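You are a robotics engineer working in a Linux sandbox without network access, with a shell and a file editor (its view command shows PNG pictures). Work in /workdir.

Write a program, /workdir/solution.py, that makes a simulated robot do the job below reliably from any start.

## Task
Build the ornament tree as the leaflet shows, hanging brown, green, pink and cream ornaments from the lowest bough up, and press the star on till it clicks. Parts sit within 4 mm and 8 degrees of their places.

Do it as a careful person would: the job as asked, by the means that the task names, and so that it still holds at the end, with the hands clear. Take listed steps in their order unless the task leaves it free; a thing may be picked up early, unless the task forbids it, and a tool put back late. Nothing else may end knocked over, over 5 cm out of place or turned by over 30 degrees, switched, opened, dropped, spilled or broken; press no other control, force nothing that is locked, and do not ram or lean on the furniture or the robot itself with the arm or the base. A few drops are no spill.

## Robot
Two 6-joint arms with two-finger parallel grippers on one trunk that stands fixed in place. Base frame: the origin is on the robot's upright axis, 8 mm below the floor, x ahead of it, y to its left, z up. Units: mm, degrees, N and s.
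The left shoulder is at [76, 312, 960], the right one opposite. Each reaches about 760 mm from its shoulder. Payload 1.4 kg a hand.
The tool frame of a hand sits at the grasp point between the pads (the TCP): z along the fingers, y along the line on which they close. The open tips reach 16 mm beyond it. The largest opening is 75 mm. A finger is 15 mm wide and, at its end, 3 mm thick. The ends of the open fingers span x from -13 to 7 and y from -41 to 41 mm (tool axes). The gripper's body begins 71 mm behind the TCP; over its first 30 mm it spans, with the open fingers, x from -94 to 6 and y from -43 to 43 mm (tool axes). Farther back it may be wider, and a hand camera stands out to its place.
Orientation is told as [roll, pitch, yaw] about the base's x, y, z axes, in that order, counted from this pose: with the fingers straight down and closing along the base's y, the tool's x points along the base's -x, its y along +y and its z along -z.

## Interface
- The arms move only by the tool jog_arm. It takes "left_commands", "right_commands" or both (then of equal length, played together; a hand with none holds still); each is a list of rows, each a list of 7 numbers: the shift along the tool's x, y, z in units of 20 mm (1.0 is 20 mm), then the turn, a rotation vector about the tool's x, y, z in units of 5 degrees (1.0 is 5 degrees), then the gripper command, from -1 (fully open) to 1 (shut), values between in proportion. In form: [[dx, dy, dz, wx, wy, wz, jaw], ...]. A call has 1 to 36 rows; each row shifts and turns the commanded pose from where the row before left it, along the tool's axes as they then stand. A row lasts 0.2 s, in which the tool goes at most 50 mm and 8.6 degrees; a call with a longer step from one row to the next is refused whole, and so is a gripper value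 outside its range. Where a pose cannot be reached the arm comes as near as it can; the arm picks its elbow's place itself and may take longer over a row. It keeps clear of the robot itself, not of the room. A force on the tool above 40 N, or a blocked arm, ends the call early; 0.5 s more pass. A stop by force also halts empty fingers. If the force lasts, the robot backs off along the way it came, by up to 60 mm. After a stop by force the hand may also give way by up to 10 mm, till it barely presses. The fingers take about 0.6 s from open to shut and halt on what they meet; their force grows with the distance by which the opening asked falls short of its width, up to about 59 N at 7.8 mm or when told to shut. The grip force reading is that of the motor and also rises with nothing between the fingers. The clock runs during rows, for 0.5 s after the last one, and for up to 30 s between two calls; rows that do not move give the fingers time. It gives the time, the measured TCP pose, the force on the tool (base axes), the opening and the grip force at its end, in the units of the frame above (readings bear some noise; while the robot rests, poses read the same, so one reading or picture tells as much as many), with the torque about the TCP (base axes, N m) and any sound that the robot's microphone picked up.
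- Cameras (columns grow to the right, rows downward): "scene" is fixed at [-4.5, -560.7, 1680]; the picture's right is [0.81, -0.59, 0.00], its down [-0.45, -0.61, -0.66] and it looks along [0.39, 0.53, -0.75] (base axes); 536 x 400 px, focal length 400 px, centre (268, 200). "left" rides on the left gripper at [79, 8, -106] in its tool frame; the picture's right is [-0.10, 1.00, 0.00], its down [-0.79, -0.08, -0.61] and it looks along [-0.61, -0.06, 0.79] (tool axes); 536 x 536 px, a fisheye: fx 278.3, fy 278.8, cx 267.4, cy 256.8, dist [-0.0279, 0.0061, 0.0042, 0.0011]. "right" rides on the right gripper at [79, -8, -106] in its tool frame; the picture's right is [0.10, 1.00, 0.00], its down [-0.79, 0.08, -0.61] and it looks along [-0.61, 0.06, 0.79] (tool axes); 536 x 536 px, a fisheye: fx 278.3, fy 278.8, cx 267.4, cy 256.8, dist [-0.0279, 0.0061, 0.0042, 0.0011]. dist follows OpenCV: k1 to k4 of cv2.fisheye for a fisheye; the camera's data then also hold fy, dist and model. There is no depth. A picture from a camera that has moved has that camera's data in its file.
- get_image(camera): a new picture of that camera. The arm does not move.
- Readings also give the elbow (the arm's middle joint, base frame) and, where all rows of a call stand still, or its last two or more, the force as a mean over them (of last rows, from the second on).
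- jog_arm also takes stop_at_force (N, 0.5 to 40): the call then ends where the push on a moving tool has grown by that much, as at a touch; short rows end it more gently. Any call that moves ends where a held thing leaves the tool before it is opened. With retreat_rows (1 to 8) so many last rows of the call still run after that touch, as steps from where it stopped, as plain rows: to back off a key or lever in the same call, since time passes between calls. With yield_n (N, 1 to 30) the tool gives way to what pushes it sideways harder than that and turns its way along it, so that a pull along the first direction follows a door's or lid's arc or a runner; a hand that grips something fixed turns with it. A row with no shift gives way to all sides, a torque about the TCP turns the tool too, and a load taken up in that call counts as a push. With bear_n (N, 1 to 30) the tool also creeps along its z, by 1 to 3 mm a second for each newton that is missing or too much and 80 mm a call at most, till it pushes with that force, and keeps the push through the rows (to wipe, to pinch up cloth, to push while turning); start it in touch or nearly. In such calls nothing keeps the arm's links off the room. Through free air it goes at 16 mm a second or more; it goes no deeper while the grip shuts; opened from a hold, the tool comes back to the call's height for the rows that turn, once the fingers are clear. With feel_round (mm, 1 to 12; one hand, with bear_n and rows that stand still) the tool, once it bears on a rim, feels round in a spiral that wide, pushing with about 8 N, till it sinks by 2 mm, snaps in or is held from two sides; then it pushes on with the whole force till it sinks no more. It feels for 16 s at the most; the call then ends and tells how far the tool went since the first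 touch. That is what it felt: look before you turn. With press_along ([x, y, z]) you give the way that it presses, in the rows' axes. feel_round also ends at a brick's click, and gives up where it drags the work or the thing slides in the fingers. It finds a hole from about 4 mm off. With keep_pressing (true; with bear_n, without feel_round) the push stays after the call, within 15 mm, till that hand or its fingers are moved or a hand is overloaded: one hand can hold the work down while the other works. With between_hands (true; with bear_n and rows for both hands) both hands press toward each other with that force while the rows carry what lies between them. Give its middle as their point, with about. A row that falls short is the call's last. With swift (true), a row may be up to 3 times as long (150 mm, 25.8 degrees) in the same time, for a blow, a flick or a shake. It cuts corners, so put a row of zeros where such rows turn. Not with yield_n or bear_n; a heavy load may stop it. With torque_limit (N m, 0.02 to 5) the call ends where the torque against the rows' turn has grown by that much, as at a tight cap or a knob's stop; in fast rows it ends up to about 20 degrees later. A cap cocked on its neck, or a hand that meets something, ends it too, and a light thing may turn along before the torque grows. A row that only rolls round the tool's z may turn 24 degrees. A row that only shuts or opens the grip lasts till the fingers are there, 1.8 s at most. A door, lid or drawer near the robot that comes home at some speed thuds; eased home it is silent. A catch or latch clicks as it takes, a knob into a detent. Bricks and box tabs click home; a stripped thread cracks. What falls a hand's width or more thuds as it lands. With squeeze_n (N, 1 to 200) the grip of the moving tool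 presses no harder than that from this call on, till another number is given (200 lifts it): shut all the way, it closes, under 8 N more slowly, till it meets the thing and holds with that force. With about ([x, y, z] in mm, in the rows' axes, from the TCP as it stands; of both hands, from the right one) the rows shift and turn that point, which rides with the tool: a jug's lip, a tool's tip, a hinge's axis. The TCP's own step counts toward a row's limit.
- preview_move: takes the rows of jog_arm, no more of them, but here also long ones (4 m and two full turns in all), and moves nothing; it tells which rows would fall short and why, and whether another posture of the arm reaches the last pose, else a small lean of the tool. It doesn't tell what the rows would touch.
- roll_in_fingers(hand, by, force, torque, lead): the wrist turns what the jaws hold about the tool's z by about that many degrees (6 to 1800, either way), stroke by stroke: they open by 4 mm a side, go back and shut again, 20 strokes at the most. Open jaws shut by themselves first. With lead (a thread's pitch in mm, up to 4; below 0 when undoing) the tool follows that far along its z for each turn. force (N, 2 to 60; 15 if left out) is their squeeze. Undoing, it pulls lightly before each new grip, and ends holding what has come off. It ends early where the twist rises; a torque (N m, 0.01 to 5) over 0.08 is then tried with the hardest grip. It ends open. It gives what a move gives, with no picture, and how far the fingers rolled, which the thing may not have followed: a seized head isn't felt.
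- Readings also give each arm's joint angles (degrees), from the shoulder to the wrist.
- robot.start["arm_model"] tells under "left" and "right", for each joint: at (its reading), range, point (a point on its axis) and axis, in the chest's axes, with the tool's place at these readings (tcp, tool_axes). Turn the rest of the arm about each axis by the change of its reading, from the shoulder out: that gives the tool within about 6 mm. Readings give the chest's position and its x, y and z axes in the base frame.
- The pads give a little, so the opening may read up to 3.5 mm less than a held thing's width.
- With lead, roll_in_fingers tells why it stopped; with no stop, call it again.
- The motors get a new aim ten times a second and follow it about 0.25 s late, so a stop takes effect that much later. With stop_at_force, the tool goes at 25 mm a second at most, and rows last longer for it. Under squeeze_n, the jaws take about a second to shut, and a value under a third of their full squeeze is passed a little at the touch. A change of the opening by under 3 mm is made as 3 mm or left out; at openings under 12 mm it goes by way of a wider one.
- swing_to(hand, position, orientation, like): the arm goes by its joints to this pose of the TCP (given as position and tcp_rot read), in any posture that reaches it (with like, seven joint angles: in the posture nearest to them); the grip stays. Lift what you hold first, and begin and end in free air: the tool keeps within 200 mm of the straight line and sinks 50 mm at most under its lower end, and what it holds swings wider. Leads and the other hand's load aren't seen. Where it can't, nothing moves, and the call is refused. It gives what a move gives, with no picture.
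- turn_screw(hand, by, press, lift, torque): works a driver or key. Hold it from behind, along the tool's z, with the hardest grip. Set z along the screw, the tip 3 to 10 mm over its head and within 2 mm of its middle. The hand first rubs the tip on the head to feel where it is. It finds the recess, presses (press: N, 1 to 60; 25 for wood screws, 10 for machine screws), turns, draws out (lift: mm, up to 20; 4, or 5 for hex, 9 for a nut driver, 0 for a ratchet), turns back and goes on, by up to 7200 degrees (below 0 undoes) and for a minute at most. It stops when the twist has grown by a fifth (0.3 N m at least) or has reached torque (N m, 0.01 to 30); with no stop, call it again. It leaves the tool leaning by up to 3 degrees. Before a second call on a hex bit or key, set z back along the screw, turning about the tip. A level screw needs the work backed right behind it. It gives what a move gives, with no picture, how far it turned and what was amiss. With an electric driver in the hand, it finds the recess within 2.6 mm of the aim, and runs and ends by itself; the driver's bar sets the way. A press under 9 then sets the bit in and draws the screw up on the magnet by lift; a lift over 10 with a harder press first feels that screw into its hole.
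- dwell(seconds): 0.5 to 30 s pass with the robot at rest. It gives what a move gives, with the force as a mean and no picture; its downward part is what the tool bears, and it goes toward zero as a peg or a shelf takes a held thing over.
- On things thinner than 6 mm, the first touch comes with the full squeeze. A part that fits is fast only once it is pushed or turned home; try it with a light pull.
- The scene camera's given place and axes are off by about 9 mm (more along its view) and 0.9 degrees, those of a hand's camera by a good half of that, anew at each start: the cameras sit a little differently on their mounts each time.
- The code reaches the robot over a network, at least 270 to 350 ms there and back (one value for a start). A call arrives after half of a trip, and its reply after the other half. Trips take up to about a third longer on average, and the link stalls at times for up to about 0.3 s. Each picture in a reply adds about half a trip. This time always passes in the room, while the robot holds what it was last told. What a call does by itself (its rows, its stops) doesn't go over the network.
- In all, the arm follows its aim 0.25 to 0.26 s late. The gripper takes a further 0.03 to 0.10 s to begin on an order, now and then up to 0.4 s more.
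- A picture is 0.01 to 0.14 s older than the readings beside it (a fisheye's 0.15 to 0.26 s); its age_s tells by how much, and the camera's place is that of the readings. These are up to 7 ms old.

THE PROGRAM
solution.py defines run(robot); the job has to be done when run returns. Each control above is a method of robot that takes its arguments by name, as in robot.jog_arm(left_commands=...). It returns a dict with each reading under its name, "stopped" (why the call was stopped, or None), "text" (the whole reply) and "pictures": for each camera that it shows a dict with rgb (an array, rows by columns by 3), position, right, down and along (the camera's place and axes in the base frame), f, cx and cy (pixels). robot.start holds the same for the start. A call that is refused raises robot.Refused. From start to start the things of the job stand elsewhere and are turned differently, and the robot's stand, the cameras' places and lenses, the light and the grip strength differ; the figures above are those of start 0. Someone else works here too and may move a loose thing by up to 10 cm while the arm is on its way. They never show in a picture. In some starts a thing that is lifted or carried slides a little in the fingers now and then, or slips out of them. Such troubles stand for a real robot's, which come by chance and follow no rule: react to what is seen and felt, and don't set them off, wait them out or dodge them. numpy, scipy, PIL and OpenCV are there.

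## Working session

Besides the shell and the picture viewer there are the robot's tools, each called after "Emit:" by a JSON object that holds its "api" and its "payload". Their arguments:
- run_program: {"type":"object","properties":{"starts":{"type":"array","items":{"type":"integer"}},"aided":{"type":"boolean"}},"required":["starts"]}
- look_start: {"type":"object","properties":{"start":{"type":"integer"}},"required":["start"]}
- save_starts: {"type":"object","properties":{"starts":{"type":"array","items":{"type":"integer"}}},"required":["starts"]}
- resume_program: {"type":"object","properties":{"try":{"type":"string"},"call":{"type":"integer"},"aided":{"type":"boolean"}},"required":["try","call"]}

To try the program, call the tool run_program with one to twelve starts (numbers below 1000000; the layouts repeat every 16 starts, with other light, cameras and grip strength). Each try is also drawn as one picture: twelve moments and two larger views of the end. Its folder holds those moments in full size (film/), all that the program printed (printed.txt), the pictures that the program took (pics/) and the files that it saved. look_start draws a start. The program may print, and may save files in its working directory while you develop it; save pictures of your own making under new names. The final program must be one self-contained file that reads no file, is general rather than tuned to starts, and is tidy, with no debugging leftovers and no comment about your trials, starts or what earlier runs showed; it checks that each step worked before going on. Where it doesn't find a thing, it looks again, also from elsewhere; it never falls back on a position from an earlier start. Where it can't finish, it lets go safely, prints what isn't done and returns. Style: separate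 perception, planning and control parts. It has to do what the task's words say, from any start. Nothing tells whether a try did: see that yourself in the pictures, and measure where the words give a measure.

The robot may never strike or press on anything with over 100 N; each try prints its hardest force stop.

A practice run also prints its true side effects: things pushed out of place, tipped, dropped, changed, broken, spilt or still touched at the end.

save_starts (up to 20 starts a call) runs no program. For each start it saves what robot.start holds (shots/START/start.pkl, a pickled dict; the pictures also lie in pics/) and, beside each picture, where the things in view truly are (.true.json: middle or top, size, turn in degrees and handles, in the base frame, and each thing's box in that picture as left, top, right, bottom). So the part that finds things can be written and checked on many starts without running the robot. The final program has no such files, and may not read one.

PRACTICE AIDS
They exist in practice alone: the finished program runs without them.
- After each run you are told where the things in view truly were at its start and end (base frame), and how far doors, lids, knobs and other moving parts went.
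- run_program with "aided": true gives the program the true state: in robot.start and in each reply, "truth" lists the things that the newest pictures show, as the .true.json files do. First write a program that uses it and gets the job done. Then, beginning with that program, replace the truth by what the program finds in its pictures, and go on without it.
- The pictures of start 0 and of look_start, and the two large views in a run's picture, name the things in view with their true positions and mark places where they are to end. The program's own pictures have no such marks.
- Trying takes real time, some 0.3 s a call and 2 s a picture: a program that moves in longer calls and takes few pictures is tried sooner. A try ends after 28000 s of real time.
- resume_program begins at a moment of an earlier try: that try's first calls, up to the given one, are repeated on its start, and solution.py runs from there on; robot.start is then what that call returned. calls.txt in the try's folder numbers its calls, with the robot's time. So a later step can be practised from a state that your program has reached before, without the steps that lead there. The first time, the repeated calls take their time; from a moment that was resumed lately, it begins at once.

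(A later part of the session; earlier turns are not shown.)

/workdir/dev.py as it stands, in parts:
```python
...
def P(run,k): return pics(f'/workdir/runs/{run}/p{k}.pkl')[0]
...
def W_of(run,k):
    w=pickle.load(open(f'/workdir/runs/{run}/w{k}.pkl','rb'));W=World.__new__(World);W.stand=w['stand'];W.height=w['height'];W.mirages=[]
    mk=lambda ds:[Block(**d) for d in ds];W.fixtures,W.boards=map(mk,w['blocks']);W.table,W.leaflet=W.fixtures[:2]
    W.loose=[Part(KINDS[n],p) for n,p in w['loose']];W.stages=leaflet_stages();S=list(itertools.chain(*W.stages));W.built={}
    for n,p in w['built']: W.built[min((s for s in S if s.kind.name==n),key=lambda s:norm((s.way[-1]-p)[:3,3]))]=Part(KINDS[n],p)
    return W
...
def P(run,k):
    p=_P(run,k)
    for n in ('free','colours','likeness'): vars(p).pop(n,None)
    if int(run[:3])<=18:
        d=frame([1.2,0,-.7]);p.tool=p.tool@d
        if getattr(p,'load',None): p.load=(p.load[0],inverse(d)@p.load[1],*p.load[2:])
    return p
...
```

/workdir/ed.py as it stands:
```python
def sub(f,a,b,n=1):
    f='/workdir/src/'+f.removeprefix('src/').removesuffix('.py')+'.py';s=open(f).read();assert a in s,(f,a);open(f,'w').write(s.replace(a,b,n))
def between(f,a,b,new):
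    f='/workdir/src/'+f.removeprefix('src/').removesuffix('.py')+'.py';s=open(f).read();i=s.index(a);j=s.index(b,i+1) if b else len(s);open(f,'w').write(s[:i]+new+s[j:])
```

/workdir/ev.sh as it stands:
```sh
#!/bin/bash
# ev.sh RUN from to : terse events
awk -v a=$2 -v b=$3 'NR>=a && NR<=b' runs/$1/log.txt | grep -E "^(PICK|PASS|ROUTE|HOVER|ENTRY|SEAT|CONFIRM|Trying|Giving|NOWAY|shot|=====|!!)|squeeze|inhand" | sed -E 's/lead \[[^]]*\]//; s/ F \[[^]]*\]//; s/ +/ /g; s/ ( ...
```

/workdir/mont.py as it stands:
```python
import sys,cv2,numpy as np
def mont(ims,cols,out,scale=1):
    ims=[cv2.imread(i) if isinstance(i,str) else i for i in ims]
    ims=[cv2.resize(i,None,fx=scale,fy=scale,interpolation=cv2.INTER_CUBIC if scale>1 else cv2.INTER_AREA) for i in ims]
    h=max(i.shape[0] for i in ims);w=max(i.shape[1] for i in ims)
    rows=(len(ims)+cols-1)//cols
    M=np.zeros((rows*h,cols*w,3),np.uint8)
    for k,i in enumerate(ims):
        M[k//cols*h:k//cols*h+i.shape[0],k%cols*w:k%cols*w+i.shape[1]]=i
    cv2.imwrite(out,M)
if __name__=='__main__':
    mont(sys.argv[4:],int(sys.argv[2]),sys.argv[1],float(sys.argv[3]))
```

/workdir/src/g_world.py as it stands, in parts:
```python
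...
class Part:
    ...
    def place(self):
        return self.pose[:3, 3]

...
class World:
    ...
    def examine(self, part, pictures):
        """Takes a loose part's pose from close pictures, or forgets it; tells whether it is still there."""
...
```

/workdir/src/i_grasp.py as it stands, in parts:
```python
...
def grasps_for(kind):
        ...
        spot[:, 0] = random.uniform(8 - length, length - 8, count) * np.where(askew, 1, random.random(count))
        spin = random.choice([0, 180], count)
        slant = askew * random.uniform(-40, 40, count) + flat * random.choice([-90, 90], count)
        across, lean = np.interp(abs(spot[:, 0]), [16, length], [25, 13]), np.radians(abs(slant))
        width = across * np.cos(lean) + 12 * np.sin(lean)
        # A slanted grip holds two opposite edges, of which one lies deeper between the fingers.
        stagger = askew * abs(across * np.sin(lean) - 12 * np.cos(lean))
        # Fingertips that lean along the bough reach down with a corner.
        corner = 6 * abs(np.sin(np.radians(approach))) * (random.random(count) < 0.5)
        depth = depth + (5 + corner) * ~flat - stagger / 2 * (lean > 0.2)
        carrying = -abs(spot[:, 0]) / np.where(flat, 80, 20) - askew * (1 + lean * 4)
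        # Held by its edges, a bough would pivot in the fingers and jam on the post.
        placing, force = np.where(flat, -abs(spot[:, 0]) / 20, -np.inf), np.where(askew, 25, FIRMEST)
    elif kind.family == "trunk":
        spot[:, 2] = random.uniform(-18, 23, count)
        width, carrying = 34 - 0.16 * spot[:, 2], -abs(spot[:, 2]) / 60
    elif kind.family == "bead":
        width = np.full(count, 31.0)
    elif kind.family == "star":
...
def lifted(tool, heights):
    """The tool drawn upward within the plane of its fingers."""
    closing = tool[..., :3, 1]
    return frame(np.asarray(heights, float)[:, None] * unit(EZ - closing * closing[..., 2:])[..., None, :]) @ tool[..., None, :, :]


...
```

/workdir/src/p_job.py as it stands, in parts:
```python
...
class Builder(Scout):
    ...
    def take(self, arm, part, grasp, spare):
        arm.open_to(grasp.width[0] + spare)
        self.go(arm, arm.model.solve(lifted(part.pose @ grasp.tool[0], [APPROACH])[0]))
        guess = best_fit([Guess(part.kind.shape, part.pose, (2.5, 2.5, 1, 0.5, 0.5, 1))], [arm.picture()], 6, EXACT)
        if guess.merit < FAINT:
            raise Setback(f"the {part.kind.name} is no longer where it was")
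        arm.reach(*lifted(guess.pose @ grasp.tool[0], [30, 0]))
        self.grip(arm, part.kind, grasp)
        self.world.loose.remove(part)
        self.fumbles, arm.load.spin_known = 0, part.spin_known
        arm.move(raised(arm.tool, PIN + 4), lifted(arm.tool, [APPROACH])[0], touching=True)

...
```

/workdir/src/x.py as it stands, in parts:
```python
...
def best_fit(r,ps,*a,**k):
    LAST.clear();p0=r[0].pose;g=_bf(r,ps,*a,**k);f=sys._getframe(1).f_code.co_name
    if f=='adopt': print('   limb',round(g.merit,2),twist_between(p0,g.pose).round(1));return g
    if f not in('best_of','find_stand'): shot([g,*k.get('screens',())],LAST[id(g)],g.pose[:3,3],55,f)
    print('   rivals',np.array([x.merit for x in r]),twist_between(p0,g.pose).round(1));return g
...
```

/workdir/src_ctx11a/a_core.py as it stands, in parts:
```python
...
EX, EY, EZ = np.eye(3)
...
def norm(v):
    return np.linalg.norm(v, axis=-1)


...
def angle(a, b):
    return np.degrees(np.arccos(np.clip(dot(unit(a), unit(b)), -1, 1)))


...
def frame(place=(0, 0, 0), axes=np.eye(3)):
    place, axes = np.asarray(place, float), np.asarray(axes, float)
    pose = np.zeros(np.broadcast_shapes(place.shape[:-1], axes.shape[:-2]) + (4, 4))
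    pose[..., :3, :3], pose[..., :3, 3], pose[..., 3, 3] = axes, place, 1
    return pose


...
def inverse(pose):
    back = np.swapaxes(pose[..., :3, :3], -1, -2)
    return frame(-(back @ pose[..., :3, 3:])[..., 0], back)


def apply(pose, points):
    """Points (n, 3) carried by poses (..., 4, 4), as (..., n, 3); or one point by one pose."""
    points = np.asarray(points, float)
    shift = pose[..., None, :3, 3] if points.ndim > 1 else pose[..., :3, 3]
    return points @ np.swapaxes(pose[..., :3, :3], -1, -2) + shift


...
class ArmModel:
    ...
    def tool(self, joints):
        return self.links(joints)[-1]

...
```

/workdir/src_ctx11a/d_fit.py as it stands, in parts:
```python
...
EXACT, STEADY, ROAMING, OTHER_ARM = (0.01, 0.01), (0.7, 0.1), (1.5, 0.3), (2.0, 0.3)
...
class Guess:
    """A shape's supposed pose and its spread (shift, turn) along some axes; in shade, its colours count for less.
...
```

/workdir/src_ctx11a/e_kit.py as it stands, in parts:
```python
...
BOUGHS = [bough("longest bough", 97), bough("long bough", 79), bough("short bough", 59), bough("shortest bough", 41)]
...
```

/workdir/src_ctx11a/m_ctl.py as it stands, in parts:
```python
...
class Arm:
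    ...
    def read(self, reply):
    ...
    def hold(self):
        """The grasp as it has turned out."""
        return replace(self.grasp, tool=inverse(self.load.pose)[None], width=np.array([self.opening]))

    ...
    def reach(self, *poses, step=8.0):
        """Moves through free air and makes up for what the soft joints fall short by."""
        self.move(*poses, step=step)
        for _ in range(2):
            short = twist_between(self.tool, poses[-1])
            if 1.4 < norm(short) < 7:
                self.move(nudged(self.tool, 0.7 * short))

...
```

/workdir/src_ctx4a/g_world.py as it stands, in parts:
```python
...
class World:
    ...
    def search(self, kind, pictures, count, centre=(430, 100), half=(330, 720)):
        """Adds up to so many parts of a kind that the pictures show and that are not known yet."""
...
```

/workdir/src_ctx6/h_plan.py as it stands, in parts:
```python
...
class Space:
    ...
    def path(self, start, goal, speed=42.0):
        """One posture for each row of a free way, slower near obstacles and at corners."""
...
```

View /workdir/v/d.png

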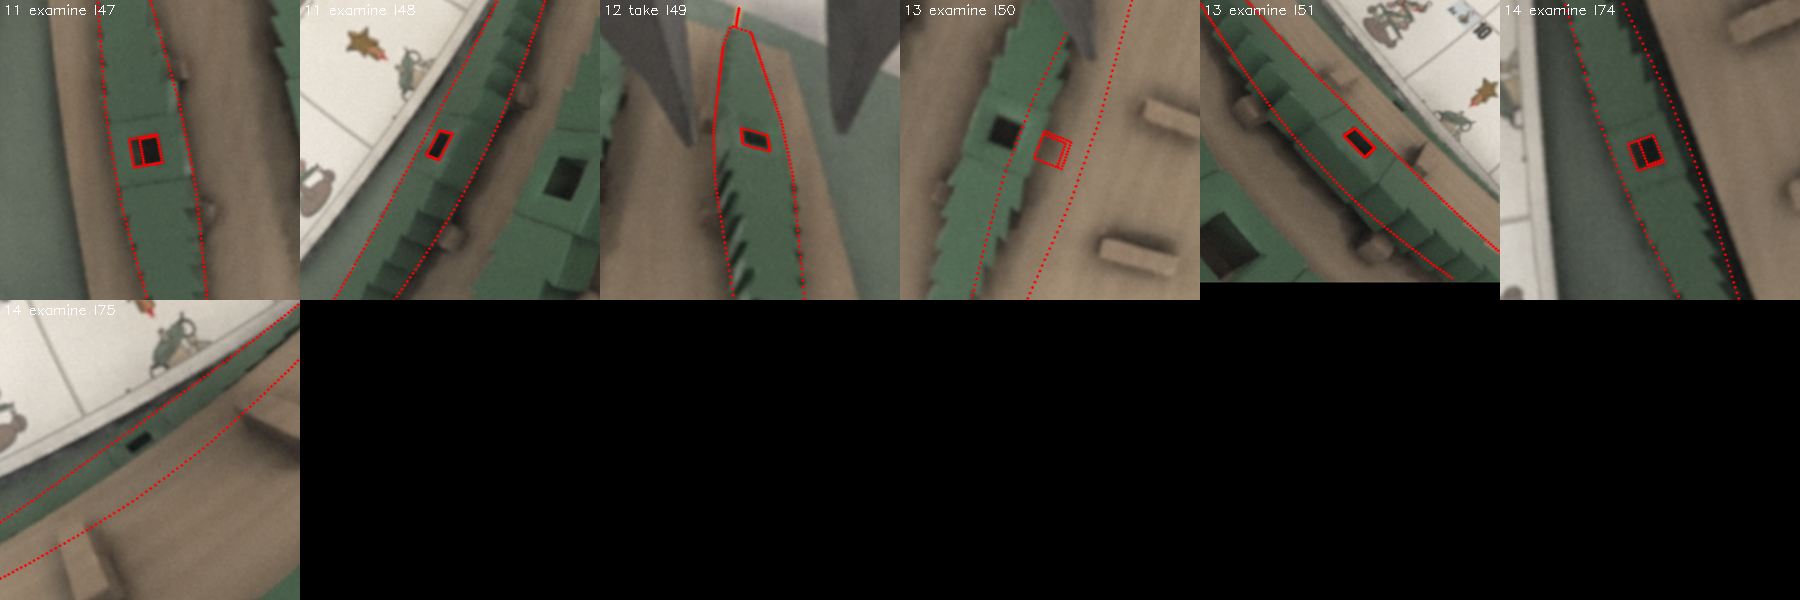

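```bash
cd /workdir && for d in runs/0[12]*_start*; do [ -f $d/log.txt ] && awk -v d=$d '/^===== longest/{b=$2; f=1} f&&/^PICK/{p=$0; f=2} f==2&&/squeeze/{ q=$0; sub(/ lead.*/,"",q); sub(/.*squeeze_n/,"",q); sub(/.* w /,"",$0); print d,p,q,"w",substr($0,1,20); f=0}' $d/log.txt; done | sed -E 's/ +/ /g; s/runs\///; s/start//; s/PICK //' | cut -c1-150
```

```text
011_15 left -3.350713991032054 [44.08 0. 5.32] [ 0. -1. 0.] [-0.77 -0. -0.64] [21.78] ': 45} [494.2 391.4 779.5] w 23.7 
013_0 left -6.93699996252099 [-0.65 0. 11.8 ] [ 0. -1. 0.] [-0.07 -0. -1. ] [25.] ': 45} [471.7 553.6 790.3] w 23.0 
013_15 left -6.293018659130576 [-0.65 0. 11.8 ] [ 0. -1. 0.] [-0.07 -0. -1. ] [25.] ': 45} [506. 438.1 785.5] w 23.1 
013_2 left -6.217948037182786 [44.08 0. 5.32] [ 0. -1. 0.] [-0.77 -0. -0.64] [21.78] ': 45} [478.4 540.4 766.2] w 23.8 
015_12 1 -10.5 0 [-45. 5. 10.] [ 0. -0.89 0.45] [ 0.02 -0.45 -0.89] ': 200} [645.1 479.1 771.8] w 24.6 
015_14 1 -8.8 3 [ 1. 0. 12.] [ 0. -1. 0.] [-0.1 -0. -0.99] ': 200} [477.9 488.6 782.9] w 23.0 
015_2 1 -6.4 0 [-47. 0. 6.] [0. 1. 0.] [ 0.77 0. -0.63] ': 200} [478.5 535.7 766.8] w 23.0 
015_6 1 -8.5 3 [-3. -0. 11.] [ 0. -1. 0.] [ 0.27 0. -0.96] ': 200} [409.8 478.8 776.3] w 23.1 
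018_16 1 -7.2 0 [-9. 0. 11.] [0. 1. 0.] [ 0.26 0. -0.96] ': 200} [471. 546.3 790.1] w 23.0 
018_17 1 -12.6 0 [43. -2. 7.] [0. 0.96 0.28] [-0.12 0.28 -0.95] ': 200} [644.4 241.7 784.2] w 25.3 
018_18 1 -6.5 0 [-47. 0. 6.] [0. 1. 0.] [ 0.77 0. -0.63] ': 200} [470.5 544.5 782. ] w 23.1 
018_22 1 -8.9 3 [ 4. 0. 11.] [0. 1. 0.] [-0.34 0. -0.94] ': 200} [405.2 471.6 785.2] w 24.0 
018_44 1 -11.0 0 [45. -5. 10.] [ 0. -0.89 -0.46] [-0. 0.46 -0.89] ': 200} [646.4 475.1 785.3] w 25.4 
018_44 -1 -1.4 0 [-3. 3. 5.] [ 0.72 0.7 -0.05] [ 0.44 -0.51 -0.73] ': 4} [365.2 -61.8 791.1] w 38.0 
020_16 1 -7.7 0 [42. 0. 7.] [0. 1. 0.] [-0.68 0. -0.73] ': 200} [480.1 509.3 787.5] w 23.6 
020_17 1 -12.4 0 [42. -3. 9.] [ 0. -0.95 -0.32] [-0.23 0.32 -0.92] ': 200} [639.7 238.6 786.2] w 25.5 
020_18 1 -6.5 0 [-47. 0. 6.] [0. 1. 0.] [ 0.77 0. -0.63] ': 200} [470.9 544. 785.7] w 23.2 
020_19 1 -10.4 0 [-41. 4. 9.] [ 0. -0.93 0.37] [-0.06 -0.37 -0.93] ': 200} [631.7 217.5 776.2] w 25.0 
020_20 1 -8.0 0 [-6. 0. 12.] [0. 1. 0.] [ 0.03 0. -1. ] ': 200} [393.9 661.5 784.4] w 22.8 
020_21 1 -9.3 3 [-47. 0. 6.] [0. 1. 0.] [ 0.77 0. -0.63] ': 200} [522.2 409.6 786.3] w 23.3 
020_22 1 -10.1 3 [-2. 0. 12.] [0. 1. 0.] [-0.03 0. -1. ] ': 200} [406.5 476. 785.8] w 23.1 
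020_23 1 -6.9 0 [-47. 0. 6.] [0. 1. 0.] [ 0.77 0. -0.63] ': 200} [556. 462.1 769.3] w 23.1 
021_18 1 -6.6 0 [41. 0. 9.] [ 0. -1. 0.] [-0.56 -0. -0.83] ': 200} [473.6 548.7 786.3] w 24.3 
021_22 1 -10.0 3 [-2. 0. 12.] [0. 1. 0.] [-0.03 0. -1. ] ': 200} [404. 477.3 784.3] w 23.1 
021_23 1 -7.7 0 [-43. 0. -7.] [0. 1. 0.] [0.11 0. 0.99] ': 200} [555. 465.4 766.3] w 22.7 
022_18 1 -6.5 0 [-47. 0. 6.] [0. 1. 0.] [ 0.77 0. -0.63] ': 200} [471.3 544.3 784.2] w 23.2 
022_22 1 -10.0 3 [-2. 0. 12.] [0. 1. 0.] [-0.03 0. -1. ] ': 200} [405.7 474.2 788.1] w 23.1 
022_23 1 -7.0 0 [-47. 0. 6.] [0. 1. 0.] [ 0.77 0. -0.63] ': 200} [557.6 459.3 768.3] w 23.1 
023_24 1 -6.7 0 [-47. 0. 6.] [0. 1. 0.] [ 0.77 0. -0.63] ': 200} [504.5 490.8 772.6] w 23.0 
023_25 1 -11.2 0 [-16. -2. -8.] [ 0. 0.97 -0.25] [0.19 0.24 0.95] ': 200} [575.4 303.5 773.8] w 25.0 
023_26 1 -7.2 0 [-50. -0. 8.] [ 0. -1. 0.] [ 0.7 0. -0.71] ': 200} [526.8 485.8 788.3] w 22.3 
023_27 1 -11.7 0 [ 1. 0. 12.] [ 0. -1. 0.] [-0.1 -0. -0.99] ': 200} [557.9 374.9 778.6] w 23.1 
023_29 1 -10.3 0 [-47. 0. 6.] [0. 1. 0.] [ 0.77 0. -0.63] ': 200} [495.7 482.3 776.4] w 23.0 
023_30 1 -9.4 3 [ 1. 0. 12.] [ 0. -1. 0.] [-0.1 -0. -0.99] ': 200} [478.3 484.5 786.3] w 23.1 
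023_31 1 -6.8 0 [-49. -0. -7.] [ 0. -1. 0.] [0.63 0. 0.78] ': 200} [491.1 383.8 778. ] w 21.8 
023_34 1 -6.5 0 [-47. 0. 6.] [0. 1. 0.] [ 0.77 0. -0.63] ': 200} [473.5 542.1 773.5] w 22.8 
023_34 1 -7.9 0 [ 4. 0. -12.] [ 0. -1. -0.04] [ 0.04 -0.04 1. ] ': 200} [418.8 425.3 754.7] w 23.1 
023_34 1 -1.4 0 [-3. 3. 4.] [ 0.61 0.79 -0.02] [ 0.54 -0.43 -0.73] ': 4} [319.5 59.3 778.6] w 41.1 
023_60 1 -11.3 0 [-55. 5. 9.] [ 0. 0.87 -0.5 ] [ 0.08 -0.5 -0.86] ': 200} [648.3 464.9 779.3] w 23.4 
024_35 1 -10.8 0 11.0 [23.64] [43. -3. 8.] [0. 0.95 0.31] [ 0.03 0.31 -0.95] ': 25.0} [632.3 218. 776.7] w 24.8 
024_37 1 -8.9 3 11.0 [21.76] [45. 0. 5.] [ 0. -1. 0.] [-0.81 -0. -0.58] ': 200.0} [519.1 415.8 772.7] w 23.5 
024_40 1 -6.5 0 11.0 [21.56] [-46. 0. 6.] [0. 1. 0.] [ 0.77 0. -0.64] ': 200.0} [504.1 492.3 776.5] w 23.5 
024_41 1 -9.7 0 11.0 [22.34] [-39. 0. 9.] [0. 1. 0.] [ 0.49 0. -0.87] ': 200.0} [573.2 283. 782.2] w 24.6 
024_43 1 -12.8 0 11.0 [25.] [ 2. 0. 12.] [ 0. -1. 0.] [-0.04 -0. -1. ] ': 200.0} [561.4 372.6 779. ] w 23.1 
024_45 1 -9.7 0 11.0 [25.] [ 2. 0. 12.] [ 0. -1. 0.] [-0.04 -0. -1. ] ': 200.0} [486. 526.9 781.3] w 22.9 
024_47 1 -6.3 0 11.0 [25.] [ 2. 0. 12.] [ 0. -1. 0.] [-0.04 -0. -1. ] ': 200.0} [504.9 435. 775.7] w 22.8 
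024_50 1 -6.7 0 11.0 [21.56] [-46. 0. 6.] [0. 1. 0.] [ 0.77 0. -0.64] ': 200.0} [472.3 541.1 782.3] w 23.0 
027_32 1 -7.8 0 11.0 [25.] [-4. -0. 13.] [ 0. -1. 0.] [ 0.22 0. -0.98] ': 200.0} [473.2 545.5 783.3] w 23.1 
027_33 1 -12.9 0 11.0 [24.19] [-36. -5. 11.] [ 0. -0.92 -0.39] [-0.42 0.35 -0.83] ': 25.0} [664.7 323.9 783.2] w 24.9 
027_36 1 -6.7 0 11.0 [25.] [-8. 0. 13.] [0. 1. 0.] [ 0.54 0. -0.84] ': 200.0} [390.6 658. 792.8] w 22.6 
027_38 1 -10.0 3 11.0 [25.] [-1. 0. 13.] [0. 1. 0.] [ 0.12 0. -0.99] ': 200.0} [410.4 472.6 776.2] w 22.8 
027_39 1 -6.3 0 11.0 [25.] [-11. 0. 11.] [0. 1. 0.] [ 0.73 0. -0.68] ': 200.0} [546.5 501.5 776.6] w 22.9 
027_42 1 -7.2 0 11.0 [25.] [ 9. 0. 12.] [0. 1. 0.] [-0.62 0. -0.78] ': 200.0} [534.2 525.5 785.9] w 24.2 
027_46 1 -9.5 3 11.0 [25.] [-1. 0. 13.] [0. 1. 0.] [ 0.12 0. -0.99] ': 200.0} [482.8 483.7 784.7] w 23.0 
027_61 1 -9.6 0 11.0 [25.] [-8. 0. 13.] [0. 1. 0.] [ 0.54 0. -0.84] ': 200.0} [489.1 522.4 789.9] w 22.8 
027_66 1 -6.1 0 11.0 [25.] [-11. 0. 11.] [0. 1. 0.] [ 0.73 0. -0.68] ': 200.0} [473.5 572.5 780. ] w 23.0 
027_76 1 -10.5 0 11.0 [23.83] [50. -5. 11.] [ 0. -0.92 -0.39] [-0.4 0.36 -0.84] ': 25.0} [647.4 473. 779.3] w 0.0 stopped in row 1
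```

```bash
cd /workdir && sed -n 1,60p src/h_plan.py; sed -n 1,153p src/e_kit.py
```

```text
# =============================================================================
# Planning: clearance and paths
# =============================================================================

ROBOT_BODY = [replace(block, radius=8) for block in (
    box((-150, -432, 793), (154, 432, 852)), box((-150, -50, 850), (-18, 50, 1750)),
    *(Block(frame([60, y, 935]), (57, 57, 90), cylinder=True) for y in (300, -300)))]
UNEXPLORED = [box((230, -900, 600), (1200, 900, 1022)), box((560, -900, 600), (1200, 900, 1110)),
              box((100, 570, 600), (1200, 900, 1600))]
PARKED = np.array([-35.0, -28, 100, 75, 90, -20])
SURVEY = np.array([[-20.0, -7, 91, 78, 91, 4], [-15, 13, 70, 78, 103, 61], [5, 14, 66, 78, 112, 75],
                   [0, 13, 70, 80, 90, 0], [-25, 1, 80, 78, 66, -40], [-18, 11, 72, 82, 68, -98],
                   [24, 1, 84, 80, 74, -77], [61, 21, 69, 62, 114, -91], [28, 17, 66, 74, 85, -11],
                   [24, 27, 54, 81, 78, 98], [35, 26, 55, 65, 87, 58]])
CAMERA, WRIST = np.array([[79.0, 0, -106], [-44, 0, -166]])
MARGIN, FAR = 16.0, 45.0


@cache
def hand_spheres(side, opening):
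    """Spheres (x, y, z, radius) that fill the gripper and its camera, in the tool frame."""
    spheres = []
    for z, back, thickness in ((14.5, -6, 3), (7.5, -12, 3.7), (0, -19, 4.5), (-8, -26, 6.3), (-16, -34, 8.7),
                               (-26, -43, 13), (-38, -54, 17), (-50, -70, 21), (-62, -96, 23)):
        radius, front = thickness / 2, 7.5 - z / 14
        for x in np.linspace(back + radius, front - radius, round((front - back) / max(thickness, 6.5))):
            spheres += [(x, sign * (opening / 2 + radius), z, radius) for sign in (1, -1)]
    spheres += [(x, y, -83, 18) for x in (-80, -56, -32, -6) for y in (-30, -10, 10, 30)]
    spheres += [(x, y, -80, 15) for x in (-87, -1) for y in (-37, 37)]
    spheres += [(-44, 0, z, 37) for z in (-110, -138, -166)] + [(-82, 0, -104, 21)]
    spheres += [(x, 5 * side, -124, 11) for x in (0, 15, 30, 45, 60)] + [(88, 9 * side, -120, 24)]
    return np.array(spheres, float)


LINK_SPHERES = {
    1: np.array([(0, 0, 170, 40), (0, 0, 264, 58)], float),
    2: np.array([(40, 0, 45, 55), (100, 0, 60, 40), (150, 0, 60, 40), (200, 0, 60, 40)], float),
    3: np.array([(0, 0, 0, 46), (30, 0, 45, 36), (74, 0, 52, 35), (74, 0, 78, 35)], float),
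}
ARM_SPHERES = sum(map(len, LINK_SPHERES.values()))


def carried_spheres(pose, spheres):
    centres = apply(pose, spheres[:, :3])
    return np.concatenate([centres, np.broadcast_to(spheres[:, 3:], centres.shape[:-1] + (1,))], -1)


def gaps(spheres, blocks):
    """Each sphere's distance to the nearest block, up to FAR."""
    flat = spheres.reshape(-1, 4)
    x, y, z, radius = np.ascontiguousarray(flat.T, np.float32)
    nearest = np.full(len(flat), FAR)
    for block in blocks:
        centre = np.float32(block.pose[:3, 3])
        extent = np.float32(abs(block.pose[:3, :3]) @ block.half + block.radius + FAR)
        near = np.flatnonzero((abs(z - centre[2]) - radius < extent[2]) & (abs(y - centre[1]) - radius < extent[1]))
        near = near[abs(x[near] - centre[0]) - radius[near] < extent[0]]
        if len(near):
            nearest[near] = np.minimum(nearest[near], block.distance(flat[near, :3]) - flat[near, 3])
    return nearest.reshape(spheres.shape[:-1])
# =============================================================================
# Perception: the kit
# =============================================================================

POST, PIN, DISC, DOME, BOARD, RAIL = 225.0, 16.0, 16.0, 5.5, 18.0, 8.0
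ORNAMENT, RING_HEIGHT, RING_RADIUS = 44.0, 42.0, 12.0
# A hook's root, dip and tip, from the end of the bough.
HOOK = np.array([[0, 0, 4.4], [13.4, 0, -1], [27, 0, 7]])
STAR_TUBE = 44.0
# How far a bough can turn and tip on the post.
PLAY, TIPPING = 3.0, 2.4
SEAT, SEAT_ROWS, SEAT_COLUMNS = 8.0, (-111, -37, 37, 111), (90, 10)
RAILS = [(x, y + dy, (BOARD + RAIL) / 2) for x, y in ((99, 0), (36, 0), (-27, 0), (-90, 55)) for dy in (28, -28)]
BOARD_HALF = (141.0, 136.0, BOARD / 2)
LEAFLET = (430.0, 330.0)


def circle(radius, count=24):
    return radius * rotation(np.linspace(0, 360, count + 1)[:, None] * EZ)[:, :, 0]


def lathe(*profile):
    return np.concatenate([circle(1.005 * radius) + height * EZ for radius, height in profile])


def globe(radius, height=0.0):
    return lathe(*((radius * np.cos(a), height + radius * np.sin(a)) for a in np.radians(np.linspace(-89, 89, 9))))


def mirrored(*corners):
    return np.array([np.multiply(c, signs) for c in corners for signs in itertools.product((1.0, -1.0), repeat=3)])


def square_holes(height):
    rims = mirrored((5.2, 5.2, height - 1.2))
    return [rims[::2], rims[1::2]]


def drum(radius, low, high, rounding=0.0):
    return Block(frame([0, 0, (low + high) / 2]), np.subtract([radius, radius, (high - low) / 2], rounding), rounding, True)


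def spread_out(points, count):
    chosen, away = [], norm(points)
    for _ in range(count):
        chosen.append(points[away.argmax()])
        away = np.minimum(away, norm(points - chosen[-1])) if len(chosen) > 1 else norm(points - chosen[0])
    return np.array(chosen)


def leaning(tilts, spins):
    return turn(EY, tilts)[:, None] @ turn(EZ, spins)


@dataclass(eq=False)
class Kind:
    """A kind of part, in a frame that stands upright on the finished tree."""

    name: str
    family: str
    shape: Shape
    blocks: list
    spheres: np.ndarray
    alike: np.ndarray
    rests: np.ndarray
    height: float = 0.0

    @property
    def material(self):
        return self.shape.solids[0].material

    @property
    def turned(self):
        """Whether only its square hole tells how it is spun."""
        return self.family in ("trunk", "bead")

    @property
    def lookalikes(self):
        """Turns that leave the outline much the same."""
        if self.family == "bough":
            return turn(EX, [0, 90, 180, 270])
        return turn(EZ, {"ornament": [0, 45, 90, -45], "star": [0]}.get(self.family, [0, 30, -30]))

    @cached_property
    def corners(self):
        return np.concatenate([solid.corners for solid in self.shape.solids] + list(self.shape.wires))

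    @cached_property
    def probes(self):
        """Points within the part, by the material that they should show, and points just outside it."""
        random, inside = np.random.default_rng(0), {}
        points = random.uniform(self.corners.min(0) - 8, self.corners.max(0) + 8, (8000, 3))
        depths = [(points @ solid.planes[:, :3].T + solid.planes[:, 3]).max(1) for solid in self.shape.solids]
        for material in dict.fromkeys(solid.material for solid in self.shape.solids):
            depth = np.min([d for d, solid in zip(depths, self.shape.solids) if solid.material == material], 0)
            inside[material] = spread_out(points[(depth < -1.5) & (depth > -6)], 60 if material == self.material else 10)
        if self.shape.wires:
            inside["wire"] = np.concatenate([along_line(wire, 4)[0] for wire in self.shape.wires])
        return inside, spread_out(points[abs(np.min(depths, 0) - 4) < 1.5], 90)

    def lowest(self, pose):
        return apply(pose, self.corners)[..., 2].min(-1)


def bough(name, length):
    hooks = [(HOOK + length * EX) * [sign, 1, 1] for sign in (1, -1)]
    shape = Shape([Solid("fir", mirrored((16, 12, 5.8), (length, 5.5, 5.8)))], hooks, square_holes(6.3))
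    blocks = [Block(frame(), (16 + share * (length - 16), 14 - 6.5 * share, 6)) for share in (0.25, 0.5, 0.75, 1)]
    spheres = [(x, 0, 0, 7) for x in np.linspace(-length - 21, length + 21, int(length / 5) + 5)]
    return Kind(name, "bough", shape, blocks + [Block(frame(3 * EZ), (length + 28, 1, 5))], np.array(spheres),
                turn(EZ, [0, 180]), leaning((0, 90, 180), [90]), 12.0)


def ornament(name, material, body):
    ring = circle(RING_RADIUS, 32)[:, ::-1] + RING_HEIGHT * EZ
    blocks = [Block(frame(), radius=22), Block(frame(25 * EZ), radius=6),
              drum(13, -1.5, 1.5).carried(frame(RING_HEIGHT * EZ) @ turn(EY, 90))]
    spheres = np.array([(0, 0, 0, 22), (0, 0, 25, 6), *((*point, 2) for point in ring[:-1:4])])
    return Kind(name, "ornament", Shape([Solid(material, body), Solid("wood", globe(5.7, 25))], [ring]), blocks, spheres,
                turn(EZ, [0, 180]), leaning((0, 35, 70, 101, 124), range(0, 180, 15)))


def star():
    kite = np.array([(x, y, z) for y in (4.9, -4.9) for x, z in ((0, 30), (8.2, 11.3), (-8.2, 11.3), (0, -14))])
    solids = [Solid("gold", apply(turn(EY, 72 * k), kite)) for k in range(5)]
    solids.append(Solid("gold", lathe((4.8, -8), (9.9, -20), (9.9, -STAR_TUBE))))
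    points = [turn(EY, 72 * k) @ frame(19 * EZ) for k in range(5)]
    blocks = [drum(10, -STAR_TUBE, -10), drum(15, -5, 5).carried(turn(EX, 90)), *(Block(pose, (2, 3, 7), 2) for pose in points)]
    spheres = [(0, 0, -35, 10.5), (0, 0, -22, 10), (0, 0, 0, 8), *((*apply(pose, 5 * EZ), 6) for pose in points)]
    return Kind("star", "star", Shape(solids, holes=[circle(3.7) - (STAR_TUBE - 1) * EZ]), blocks, np.array(spheres),
                turn(EZ, [0, 180]), leaning((55, 75, 95, 115), (55, 75, 90, 90, 105, 125)))


QUARTERS = turn(EZ, [0, 90, 180, 270])
STAND = Shape([Solid("wood", mirrored((5, 5, POST / 2)) - POST / 2 * EZ), Solid("wood", lathe((3.45, 0), (3.45, PIN))),
               Solid("walnut", lathe((22, DOME - POST), (77, -POST), (80, -POST - 3), (80, -POST - 12)))],
              creases=list(apply(QUARTERS, np.array([[5, 5, -POST], [5, 5, -3]]))))
STAND_BLOCKS = [drum(7, -POST, PIN), drum(80, -POST - DISC, -POST), drum(55, -POST, DOME - POST)]
TRUNK = Kind("trunk", "trunk", Shape([Solid("walnut", lathe((19, -32.5), (13.9, 32.5)))], holes=square_holes(32.5)),
             [drum(19, -32.5, -10), drum(17.3, -10, 10), drum(15.8, 10, 32.5)],
             np.array([(0, 0, -15, 19), (0, 0, 0, 17), (0, 0, 18, 16.0)]), QUARTERS, leaning((0, 94.5, 180), range(0, 90, 10)), 65.0)
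BARREL = lathe(*((r, sign * z) for sign in (1, -1) for r, z in ((15.4, 0), (14.9, 6), (13.4, 12), (10.2, 17.6))))
BEAD = Kind("bead", "bead", Shape([Solid("wood", BARREL)], holes=square_holes(17.5)), [drum(15.5, -17.5, 17.5, 6)],
            np.array([(0, 0, 3, 15.5), (0, 0, -3, 15.5)]), np.concatenate([QUARTERS, QUARTERS @ turn(EX, 180)]),
            leaning((0, 90), range(0, 90, 10)), 35.0)
BOUGHS = [bough("longest bough", 97), bough("long bough", 79), bough("short bough", 59), bough("shortest bough", 41)]
DROP = lathe((1, -22), (14.3, -14), (21.4, -5), (20.8, 3), (12.7, 12), (1, 21))
ORNAMENTS = [ornament("brown ball", "brown", globe(21.7)), ornament("green ball", "green", globe(21.7)),
             ornament("pink drop", "pink", DROP), ornament("cream drop", "cream", DROP)]
STAR = star()
KIT = {STAR: 1, BEAD: 3, **dict.fromkeys(BOUGHS, 1), TRUNK: 1, **dict.fromkeys(ORNAMENTS[::-1], 2)}
```

```bash
cd /workdir && cat > t46.py <<'E'
exec(open('dev.py').read())
for run in sys.argv[1:]:
    L=open(f'runs/{run}/log.txt').read().splitlines()
    i=next(k for k,l in enumerate(L) if l.startswith('===== longest'))
    j=next(k for k in range(i,len(L)) if 'squeeze' in L[k])
    pos=np.array(re.search(r'n\d+ +\[([^]]*)\]',L[j-1]).group(1).split(),float)
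    after=np.array(re.search(r'\} \[([^]]*)\]',L[j]).group(1).split(),float)
    W=W_of(run,1);part=[p for p in W.loose if p.kind is BOUGHS[0]][0]
    ks=[k for k in range(30,80) if os.path.exists(f'runs/{run}/p{k}.pkl') and not P(run,k).load and norm(P(run,k).tool[:3,3]-part.place)<130][:3]
    A=[P(run,k) for k in ks];z0=part.place[2];W.examine(part,A[:2])
    g=best_fit([Guess(part.kind.shape,part.pose,(2.5,2.5,1,.5,.5,1))],A[2:],6,EXACT)
    g2=best_fit([Guess(part.kind.shape,part.pose,(5,5,5,.5,.5,1))],A[2:],6,EXACT)
    T=frame(pos,A[2].tool[:3,:3])
    print(run,ks,'z survey %.1f examine %.1f take %.1f free %.1f'%(z0,part.place[2],g.pose[2,3],g2.pose[2,3]),'tilt',angle(part.pose[:3,2],EZ).round(1),'moved',after-pos)
    for G in (g2,):
        R=inverse(G.pose)@T
        print('   tool',R[:3,3].round(1),'tips',[apply(R,np.array([[-4,s*12,16],[7,s*12,16.]]))[:,1:].round(1).tolist() for s in (1,-1)])
E
timeout 300 python3 t46.py 027_start76 027_start33 024_start35 023_start60 020_start17 020_start19 018_start44
```

```text
027_start76 [47, 48, 49] z survey 762.4 examine 763.9 take 765.2 free 765.7 tilt 0.0 moved [3.1 0.5 2.6]
   tool [48.7 -5.2 10.7] tips [[[-10.8, -6.1], [-9.1, -10.1]], [[11.1, 3.6], [12.8, -0.4]]]
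027_start33 [55, 56, 57] z survey 771.1 examine 773.3 take 772.5 free 771.7 tilt 0.0 moved [ 1.   0.2 -0.1]
   tool [-36.2  -4.8  11.4] tips [[[-10.6, -5.2], [-8.9, -9.4]], [[11.4, 4.3], [13.1, 0.1]]]
024_start35 [49, 50, 51] z survey 768.0 examine 769.6 take 769.4 free 769.0 tilt 0.0 moved [-0.5 -0.1 -1. ]
   tool [42.8 -1.7  8.4] tips [[[14.7, -2.9], [14.8, -3.1]], [[-8.0, -10.5], [-8.0, -10.8]]]
023_start60 [53, 54, 55] z survey 769.1 examine 770.3 take 769.9 free 769.9 tilt 0.0 moved [ 1.1  0.1 -0.5]
   tool [-54.8   3.8   9.9] tips [[[6.4, -9.7], [5.9, -10.4]], [[-14.4, 2.3], [-14.9, 1.6]]]
020_start17 [43, 44, 45] z survey 776.4 examine 777.4 take 777.4 free 777.4 tilt 0.0 moved [-1.8  0.  -0.8]
   tool [42.1 -4.2  9.5] tips [[[-10.7, -8.3], [-9.8, -10.7]], [[12.0, -0.3], [12.8, -2.7]]]
020_start19 [47, 48, 49] z survey 764.6 examine 765.9 take 765.8 free 765.2 tilt 0.0 moved [ 0.7 -0.1  0.6]
   tool [-40.5   4.4  10.1] tips [[[-12.6, -0.2], [-12.8, -0.7]], [[9.7, -9.0], [9.5, -9.5]]]
018_start44 [47, 48, 49] z survey 774.2 examine 775.1 take 775.5 free 775.8 tilt 0.0 moved [1.5 0.3 0.3]
   tool [44.6 -6.   9.5] tips [[[-9.2, -10.3], [-9.3, -10.3]], [[12.1, 0.8], [12.0, 0.8]]]
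```

```bash
cd /workdir && cat > /tmp/e.py <<'E'
from ed import *
sub('i_grasp',"corner = 6 * abs(np.sin(np.radians(approach))) * (random.random(count) < 0.5)","corner = 6 * abs(np.sin(np.radians(approach))) * (random.random(count) < 0.5) * (lean < 0.2)")
sub('i_grasp',"- askew * (1 + lean * 4)","- askew * (1 + lean * (depth - 4))")
sub('p_job',"""        arm.reach(*lifted(guess.pose @ grasp.tool[0], [30, 0]))
""","""        tool = guess.pose @ grasp.tool[0]
        # Of slanted fingers, the lower one may brush a bough's bed, so that the upper one gets a good hold.
        arm.reach(*lifted(tool, [30, -min(6 * abs(tool[2, 1]), 2) * (part.kind.family == "bough")]))
""")
E
PYTHONPATH=. python3 /tmp/e.py; ./ev.sh 027_start32 1040 1112
```

```text
shot 104 hand_over 0.82 pink0.84 | 0.67
 inhand [ 0.6 -0.2 0.4 4.1 0.5 1.7] discord [-1.3 -0.3 0.2]
shot 105 hand_over 0.79 pink0.81 | 0.68
 inhand [-0.3 0.1 0.2 -0.8 -0.6 -0.4] discord [-0.3 3.1 0.7]
 2205 r n1 {'squeeze_n': 4.0} [ 539.5 -100.3 976.6] w 41.2 
PASS -2.8 [44.] [-0. -2. 3.] [ 0.93 -0.34 -0.16] [ 0.07 0.58 -0.81]
shot 106 hand_over 0.77 pink0.85 | 0.78
 inhand [ 2.1 -0. 0.5 3.1 -1.4 2.5] discord [-0.4 -0.7 -0.2]
shot 107 hand_over 0.69 pink0.67 | 0.36
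 inhand [-0.3 -0. 0.6 1.5 0.3 1.4] discord [ 3.1 2.7 -1.2]
 2242 l n1 {'squeeze_n': 4.0} [502.2 -85.2 886.8] w 40.2 
ROUTE left 0.0
!!2256 l n32 [ 620.3 160.7 1065.6] w 17.4 heard: thud stopped in row 12 (left hand): the held thing left the t
Trying again: the pink drop slipped out of the left hand.
===== pink drop 2257.5 434 19:04:30
shot 108 examine 0.78 pink0.71
Trying again: found no way to take the pink drop from where it lay.
===== pink drop 2379.9 453 19:06:36
```

View /workdir/runs/027_start32/film.png

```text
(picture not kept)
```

```bash
cd /workdir && ./ev.sh 027_start32 590 830 | grep -v "^shot" | cut -c1-90; echo; ./ev.sh 027_start42 235 470 | grep -v "^shot" | cut -c1-90
```

```text
 1332 l n1 {'squeeze_n': 4.0} [489.9 -88.3 924.4] w 40.7 
ROUTE left 0.0
 inhand [ 1. -0.3 -0.1 9.5 4.4 16.7] discord [-2.7 -0.9 -2. ]
HOVER [ 0.5 -1.8 1.2 -3.1 -2.5 19.2]
 inhand [ 0. 0.4 0.1 -1.9 1.7 -1.6] discord [-0.1 1.6 0.4]
HOVER [-2.8 -0.4 7.2 0.8 -0.1 0.2]
 inhand [ 0.6 -0.1 -1.4 1.8 -3.9 1.3] discord [-0.1 -1.8 0. ]
HOVER [ 3.1 -0.6 -5.6 1.5 1.4 -0. ]
CONFIRM True
===== green ball 1394.0 296 18:49:48
PICK -1 -5.0 0 11.0 [44.] [-2. 4. -1.] [-0.86 -0.39 0.34] [ 0.49 -0.81 0.32]
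 1427 r n1 {'squeeze_n': 4.0} [ 645. -216.3 761.8] w 40.7 
PASS -2.8 [44.] [2. 1. 6.] [ 0.34 -0.94 0.02] [-0.33 -0.13 -0.94]
 inhand [-2.1 0.5 -4. 6. -1.8 -0.8] discord [ 1.3 -1.7 -0.1]
 inhand [-0.1 -0.2 -0.2 0.3 -0.2 0.5] discord [ 2. 2.2 -0.1]
 1458 l n1 {'squeeze_n': 4.0} [456.6 -79.3 929.3] w 41.2 
ROUTE left 0.0
 inhand [ 2.4 -0.1 -2.2 3.2 4.1 8.5] discord [ 0.8 -0.9 0.1]
HOVER [ 2.9 1.2 0.1 -3.4 -3. 9.5]
PASS -4.7 [44.] [-1. 2. -1.] [-0.88 -0.47 0.01] [ 0.43 -0.8 0.41]
 inhand [-0.7 -0.1 1.2 -0.3 -0.7 -0.7] discord [ 0.5 0.3 -0.5]
 inhand [-0.3 0.1 0.7 -0.4 2.8 0.2] discord [-2.8 3.1 -0.8]
 1520 r n1 {'squeeze_n': 4.0} [499.1 -26.9 946.5] w 40.5 
PASS -3.0 [44.] [2. 1. 6.] [ 0.34 -0.94 0.02] [-0.33 -0.13 -0.94]
 inhand [ 3.3 -0.3 2.4 9.8 0.5 -1. ] discord [ 3.6 -0.7 0. ]
 inhand [-0.1 0.1 0.3 -0. -0. -0.1] discord [-0.1 -1.6 -0.2]
 1555 l n1 {'squeeze_n': 4.0} [517.9 -2. 955.4] w 40.7 
ROUTE left 0.0
 inhand [ 2.4 0. 0. -6.3 2.7 -10.4] discord [-0.4 0.1 0. ]
HOVER [ 3. -0.5 2.4 -3.5 -0.9 -12.3]
ROUTE left 2.1
 inhand [-1.3 0.4 0.8 8.7 -6.8 21.3] discord [ 0.4 -1.9 1.1]
HOVER [-1.6 -2.4 -1.5 7.9 3.2 22.9]
ROUTE left 2.8
 inhand [ 1.7 -0.8 -1.2 0.7 5.7 -5.8] discord [ 0.4 -0.5 -0.5]
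HOVER [ 1.9 1.2 0.1 -1.7 -4.7 -5.8]
Trying again: found no grasp in which to place the green ball.
 inhand [0.1 0. 0.9 1.2 1.6 5.1] discord [-1.3 -1.2 0.1]
NOWAY -1 [[11.4, -0.3, 164.4, -68.6, 86.4, 15.0], [62.3, 34.4, 128.9, -79.8, 138.9, 84.2]]
NOWAY -1 [[11.4, -0.3, 164.4, -68.6, 86.4, 15.0], [69.2, 36.7, 114.9, -34.1, 123.6, -75.0]
Trying again: found no free way for the arm.
 inhand [-0.8 0.3 0.7 -0.6 -0.7 -0.1] discord [ 0.8 3.2 -3.3]
===== green ball 1695.0 366 18:56:04
ROUTE left 2.8
 inhand [ 0.3 -0.3 -0.6 -0.1 -2.1 -0.3] discord [0.3 0.9 0.3]
HOVER [ 0.1 -2.5 2.1 1.3 0.8 -0.2]
 inhand [ 0.1 0.3 -0.4 -0.8 -1.5 -0.4] discord [-1.1 -1.6 -0.5]
HOVER [-0.7 -2.9 -2.4 1.3 1.7 -0.3]
CONFIRM True
===== bead 1800.8 375 18:57:06

PICK 1 -1.6 0 11.0 [44.] [-0. 2. 3.] [-0.98 -0.18 -0.01] [ 0.1 -0.5 -0.86]
 571 l n1 {'squeeze_n': 4.0} [ 358.9 -114.5 786.9] w 44.9 
 572 l n1 {'squeeze_n': 6.0} [ 358.9 -114.5 786.9] w 44.9 
Trying again: the left hand missed the brown ball.
===== brown ball 575.5 148 18:35:04
PICK 1 -3.2 0 11.0 [44.] [ 1. -2. 6.] [0.96 0.29 0.02] [-0.09 0.35 -0.93]
 621 l n1 {'squeeze_n': 4.0} [ 358.6 -112.5 785.4] w 44.4 
 622 l n1 {'squeeze_n': 6.0} [ 358.6 -112.7 785.6] w 44.6 
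Trying again: the left hand missed the brown ball.
===== brown ball 625.4 151 18:35:35
PICK 1 -3.6 0 11.0 [44.] [-2. -1. 6.] [-0.32 0.95 0.05] [ 0.29 0.14 -0.95]
 660 l n1 {'squeeze_n': 4.0} [ 359.2 -109.4 790.2] w 39.4 
ROUTE left 0.0
 inhand [-0.3 -0.4 -1.2 2.5 1.2 8.1] discord [3.4 0.1 0.1]
HOVER [-1.7 3.7 -2.3 -0.6 -0.1 9.3]
ROUTE left 1.8
 inhand [-0.4 0.5 0.4 -1.5 -1. -1.9] discord [ 5.1 -0.1 0.2]
HOVER [ 0.1 -1.7 0.8 -1.4 1.3 -2.3]
ROUTE left 0.0
 inhand [-0.2 -0.3 0.7 0.7 4.1 1.1] discord [ 2.6 -2.1 0.9]
HOVER [-0.7 -2.9 2.2 -2.3 -4.8 0. ]
ROUTE left 2.5
 inhand [ 0.5 -0. -0.9 0.2 -3.2 -0.1] discord [ 3. -1.4 -0. ]
HOVER [ 0.7 1.6 -2. 3.1 3.2 1.6]
PASS -7.8 [44.] [ 2. -3. -1.] [0.82 0.52 0.24] [-0.57 0.76 0.32]
 inhand [ 0.7 0.3 -0.7 0.6 -0.9 2.3] discord [-0.2 -1.5 3.6]
 inhand [-1.1 -0. 1.8 -1.5 4.7 -2.8] discord [ 1.5 0.4 -4.5]
 763 r n1 {'squeeze_n': 4.0} [487.1 -94.1 978.4] w 40.8 
PASS -5.2 [44.] [-2. -1. 6.] [-0.32 0.95 0.05] [ 0.29 0.14 -0.95]
 inhand [-3.1 0.6 4.7 25.5 3.1 3.2] discord [-0.1 0.3 -2.2]
PASS -7.4 [44.] [-2. 1. 6.] [-0.26 0.94 -0.23] [ 0.33 -0.14 -0.93]
 inhand [ 0. 0. -0. 0.3 -0.1 -0.1] discord [ 4.2 -0.4 -0. ]
 inhand [-0. -0.9 0.3 -1. 0.4 1.3] discord [-2.7 0.6 0.1]
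 830 l n1 {'squeeze_n': 4.0} [428.8 -58.6 913.5] w 42.0 
 832 l n1 {'squeeze_n': 6.0} [428.5 -58.8 913.1] w 38.4 
Trying again: found no grasp in which to place the brown ball.
 inhand [-1.4 -0.3 -0.4 7.7 7.6 16.5] discord [ 1.1 -1.3 -1.6]
===== brown ball 848.1 206 18:40:54
ROUTE left 0.0
NOWAY -1 [[69.8, 17.5, 138.0, -66.8, 142.4, 24.0], [-35.0, -28.0, 100.0, 75.0, 90.0, -20.0
 inhand [-0.1 -0. 0.3 1. 1.6 2.6] discord [3.3 0. 0.3]
HOVER [-3. -4.9 -0.6 -0.9 -0.8 1.6]
PASS -10.4 [44.] [ 1. -5. -4.] [ 0.81 0.47 -0.34] [-0.15 0.73 0.66]
 inhand [-0.9 -0.1 0.4 -0.3 -4.7 -1.4] discord [ 2.4 -0.3 -1.5]
 inhand [ 0.2 1. 0.5 -3.3 6.2 -2.3] discord [ 0.2 2.8 -0.7]
 1005 r n1 {'squeeze_n': 4.0} [ 486.7 -101.5 1025.3] w 42.2 
 1007 r n1 {'squeeze_n': 6.0} [ 486.7 -101.5 1025.3] w 36.2 
PASS -5.8 [44.] [2. 0. 7.] [ 0.58 -0.8 -0.16] [-0.29 -0.02 -0.96]
 inhand [ 0.5 -0.3 1.9 13.5 -8.3 7.9] discord [1.5 6.5 0.5]
PASS -7.6 [44.] [1. 0. 4.] [ 0.44 -0.89 -0.1 ] [-0.32 -0.06 -0.95]
 inhand [-0.4 0.9 0.6 0.1 3.6 -1.8] discord [ 2.4 0.1 -0.1]
```

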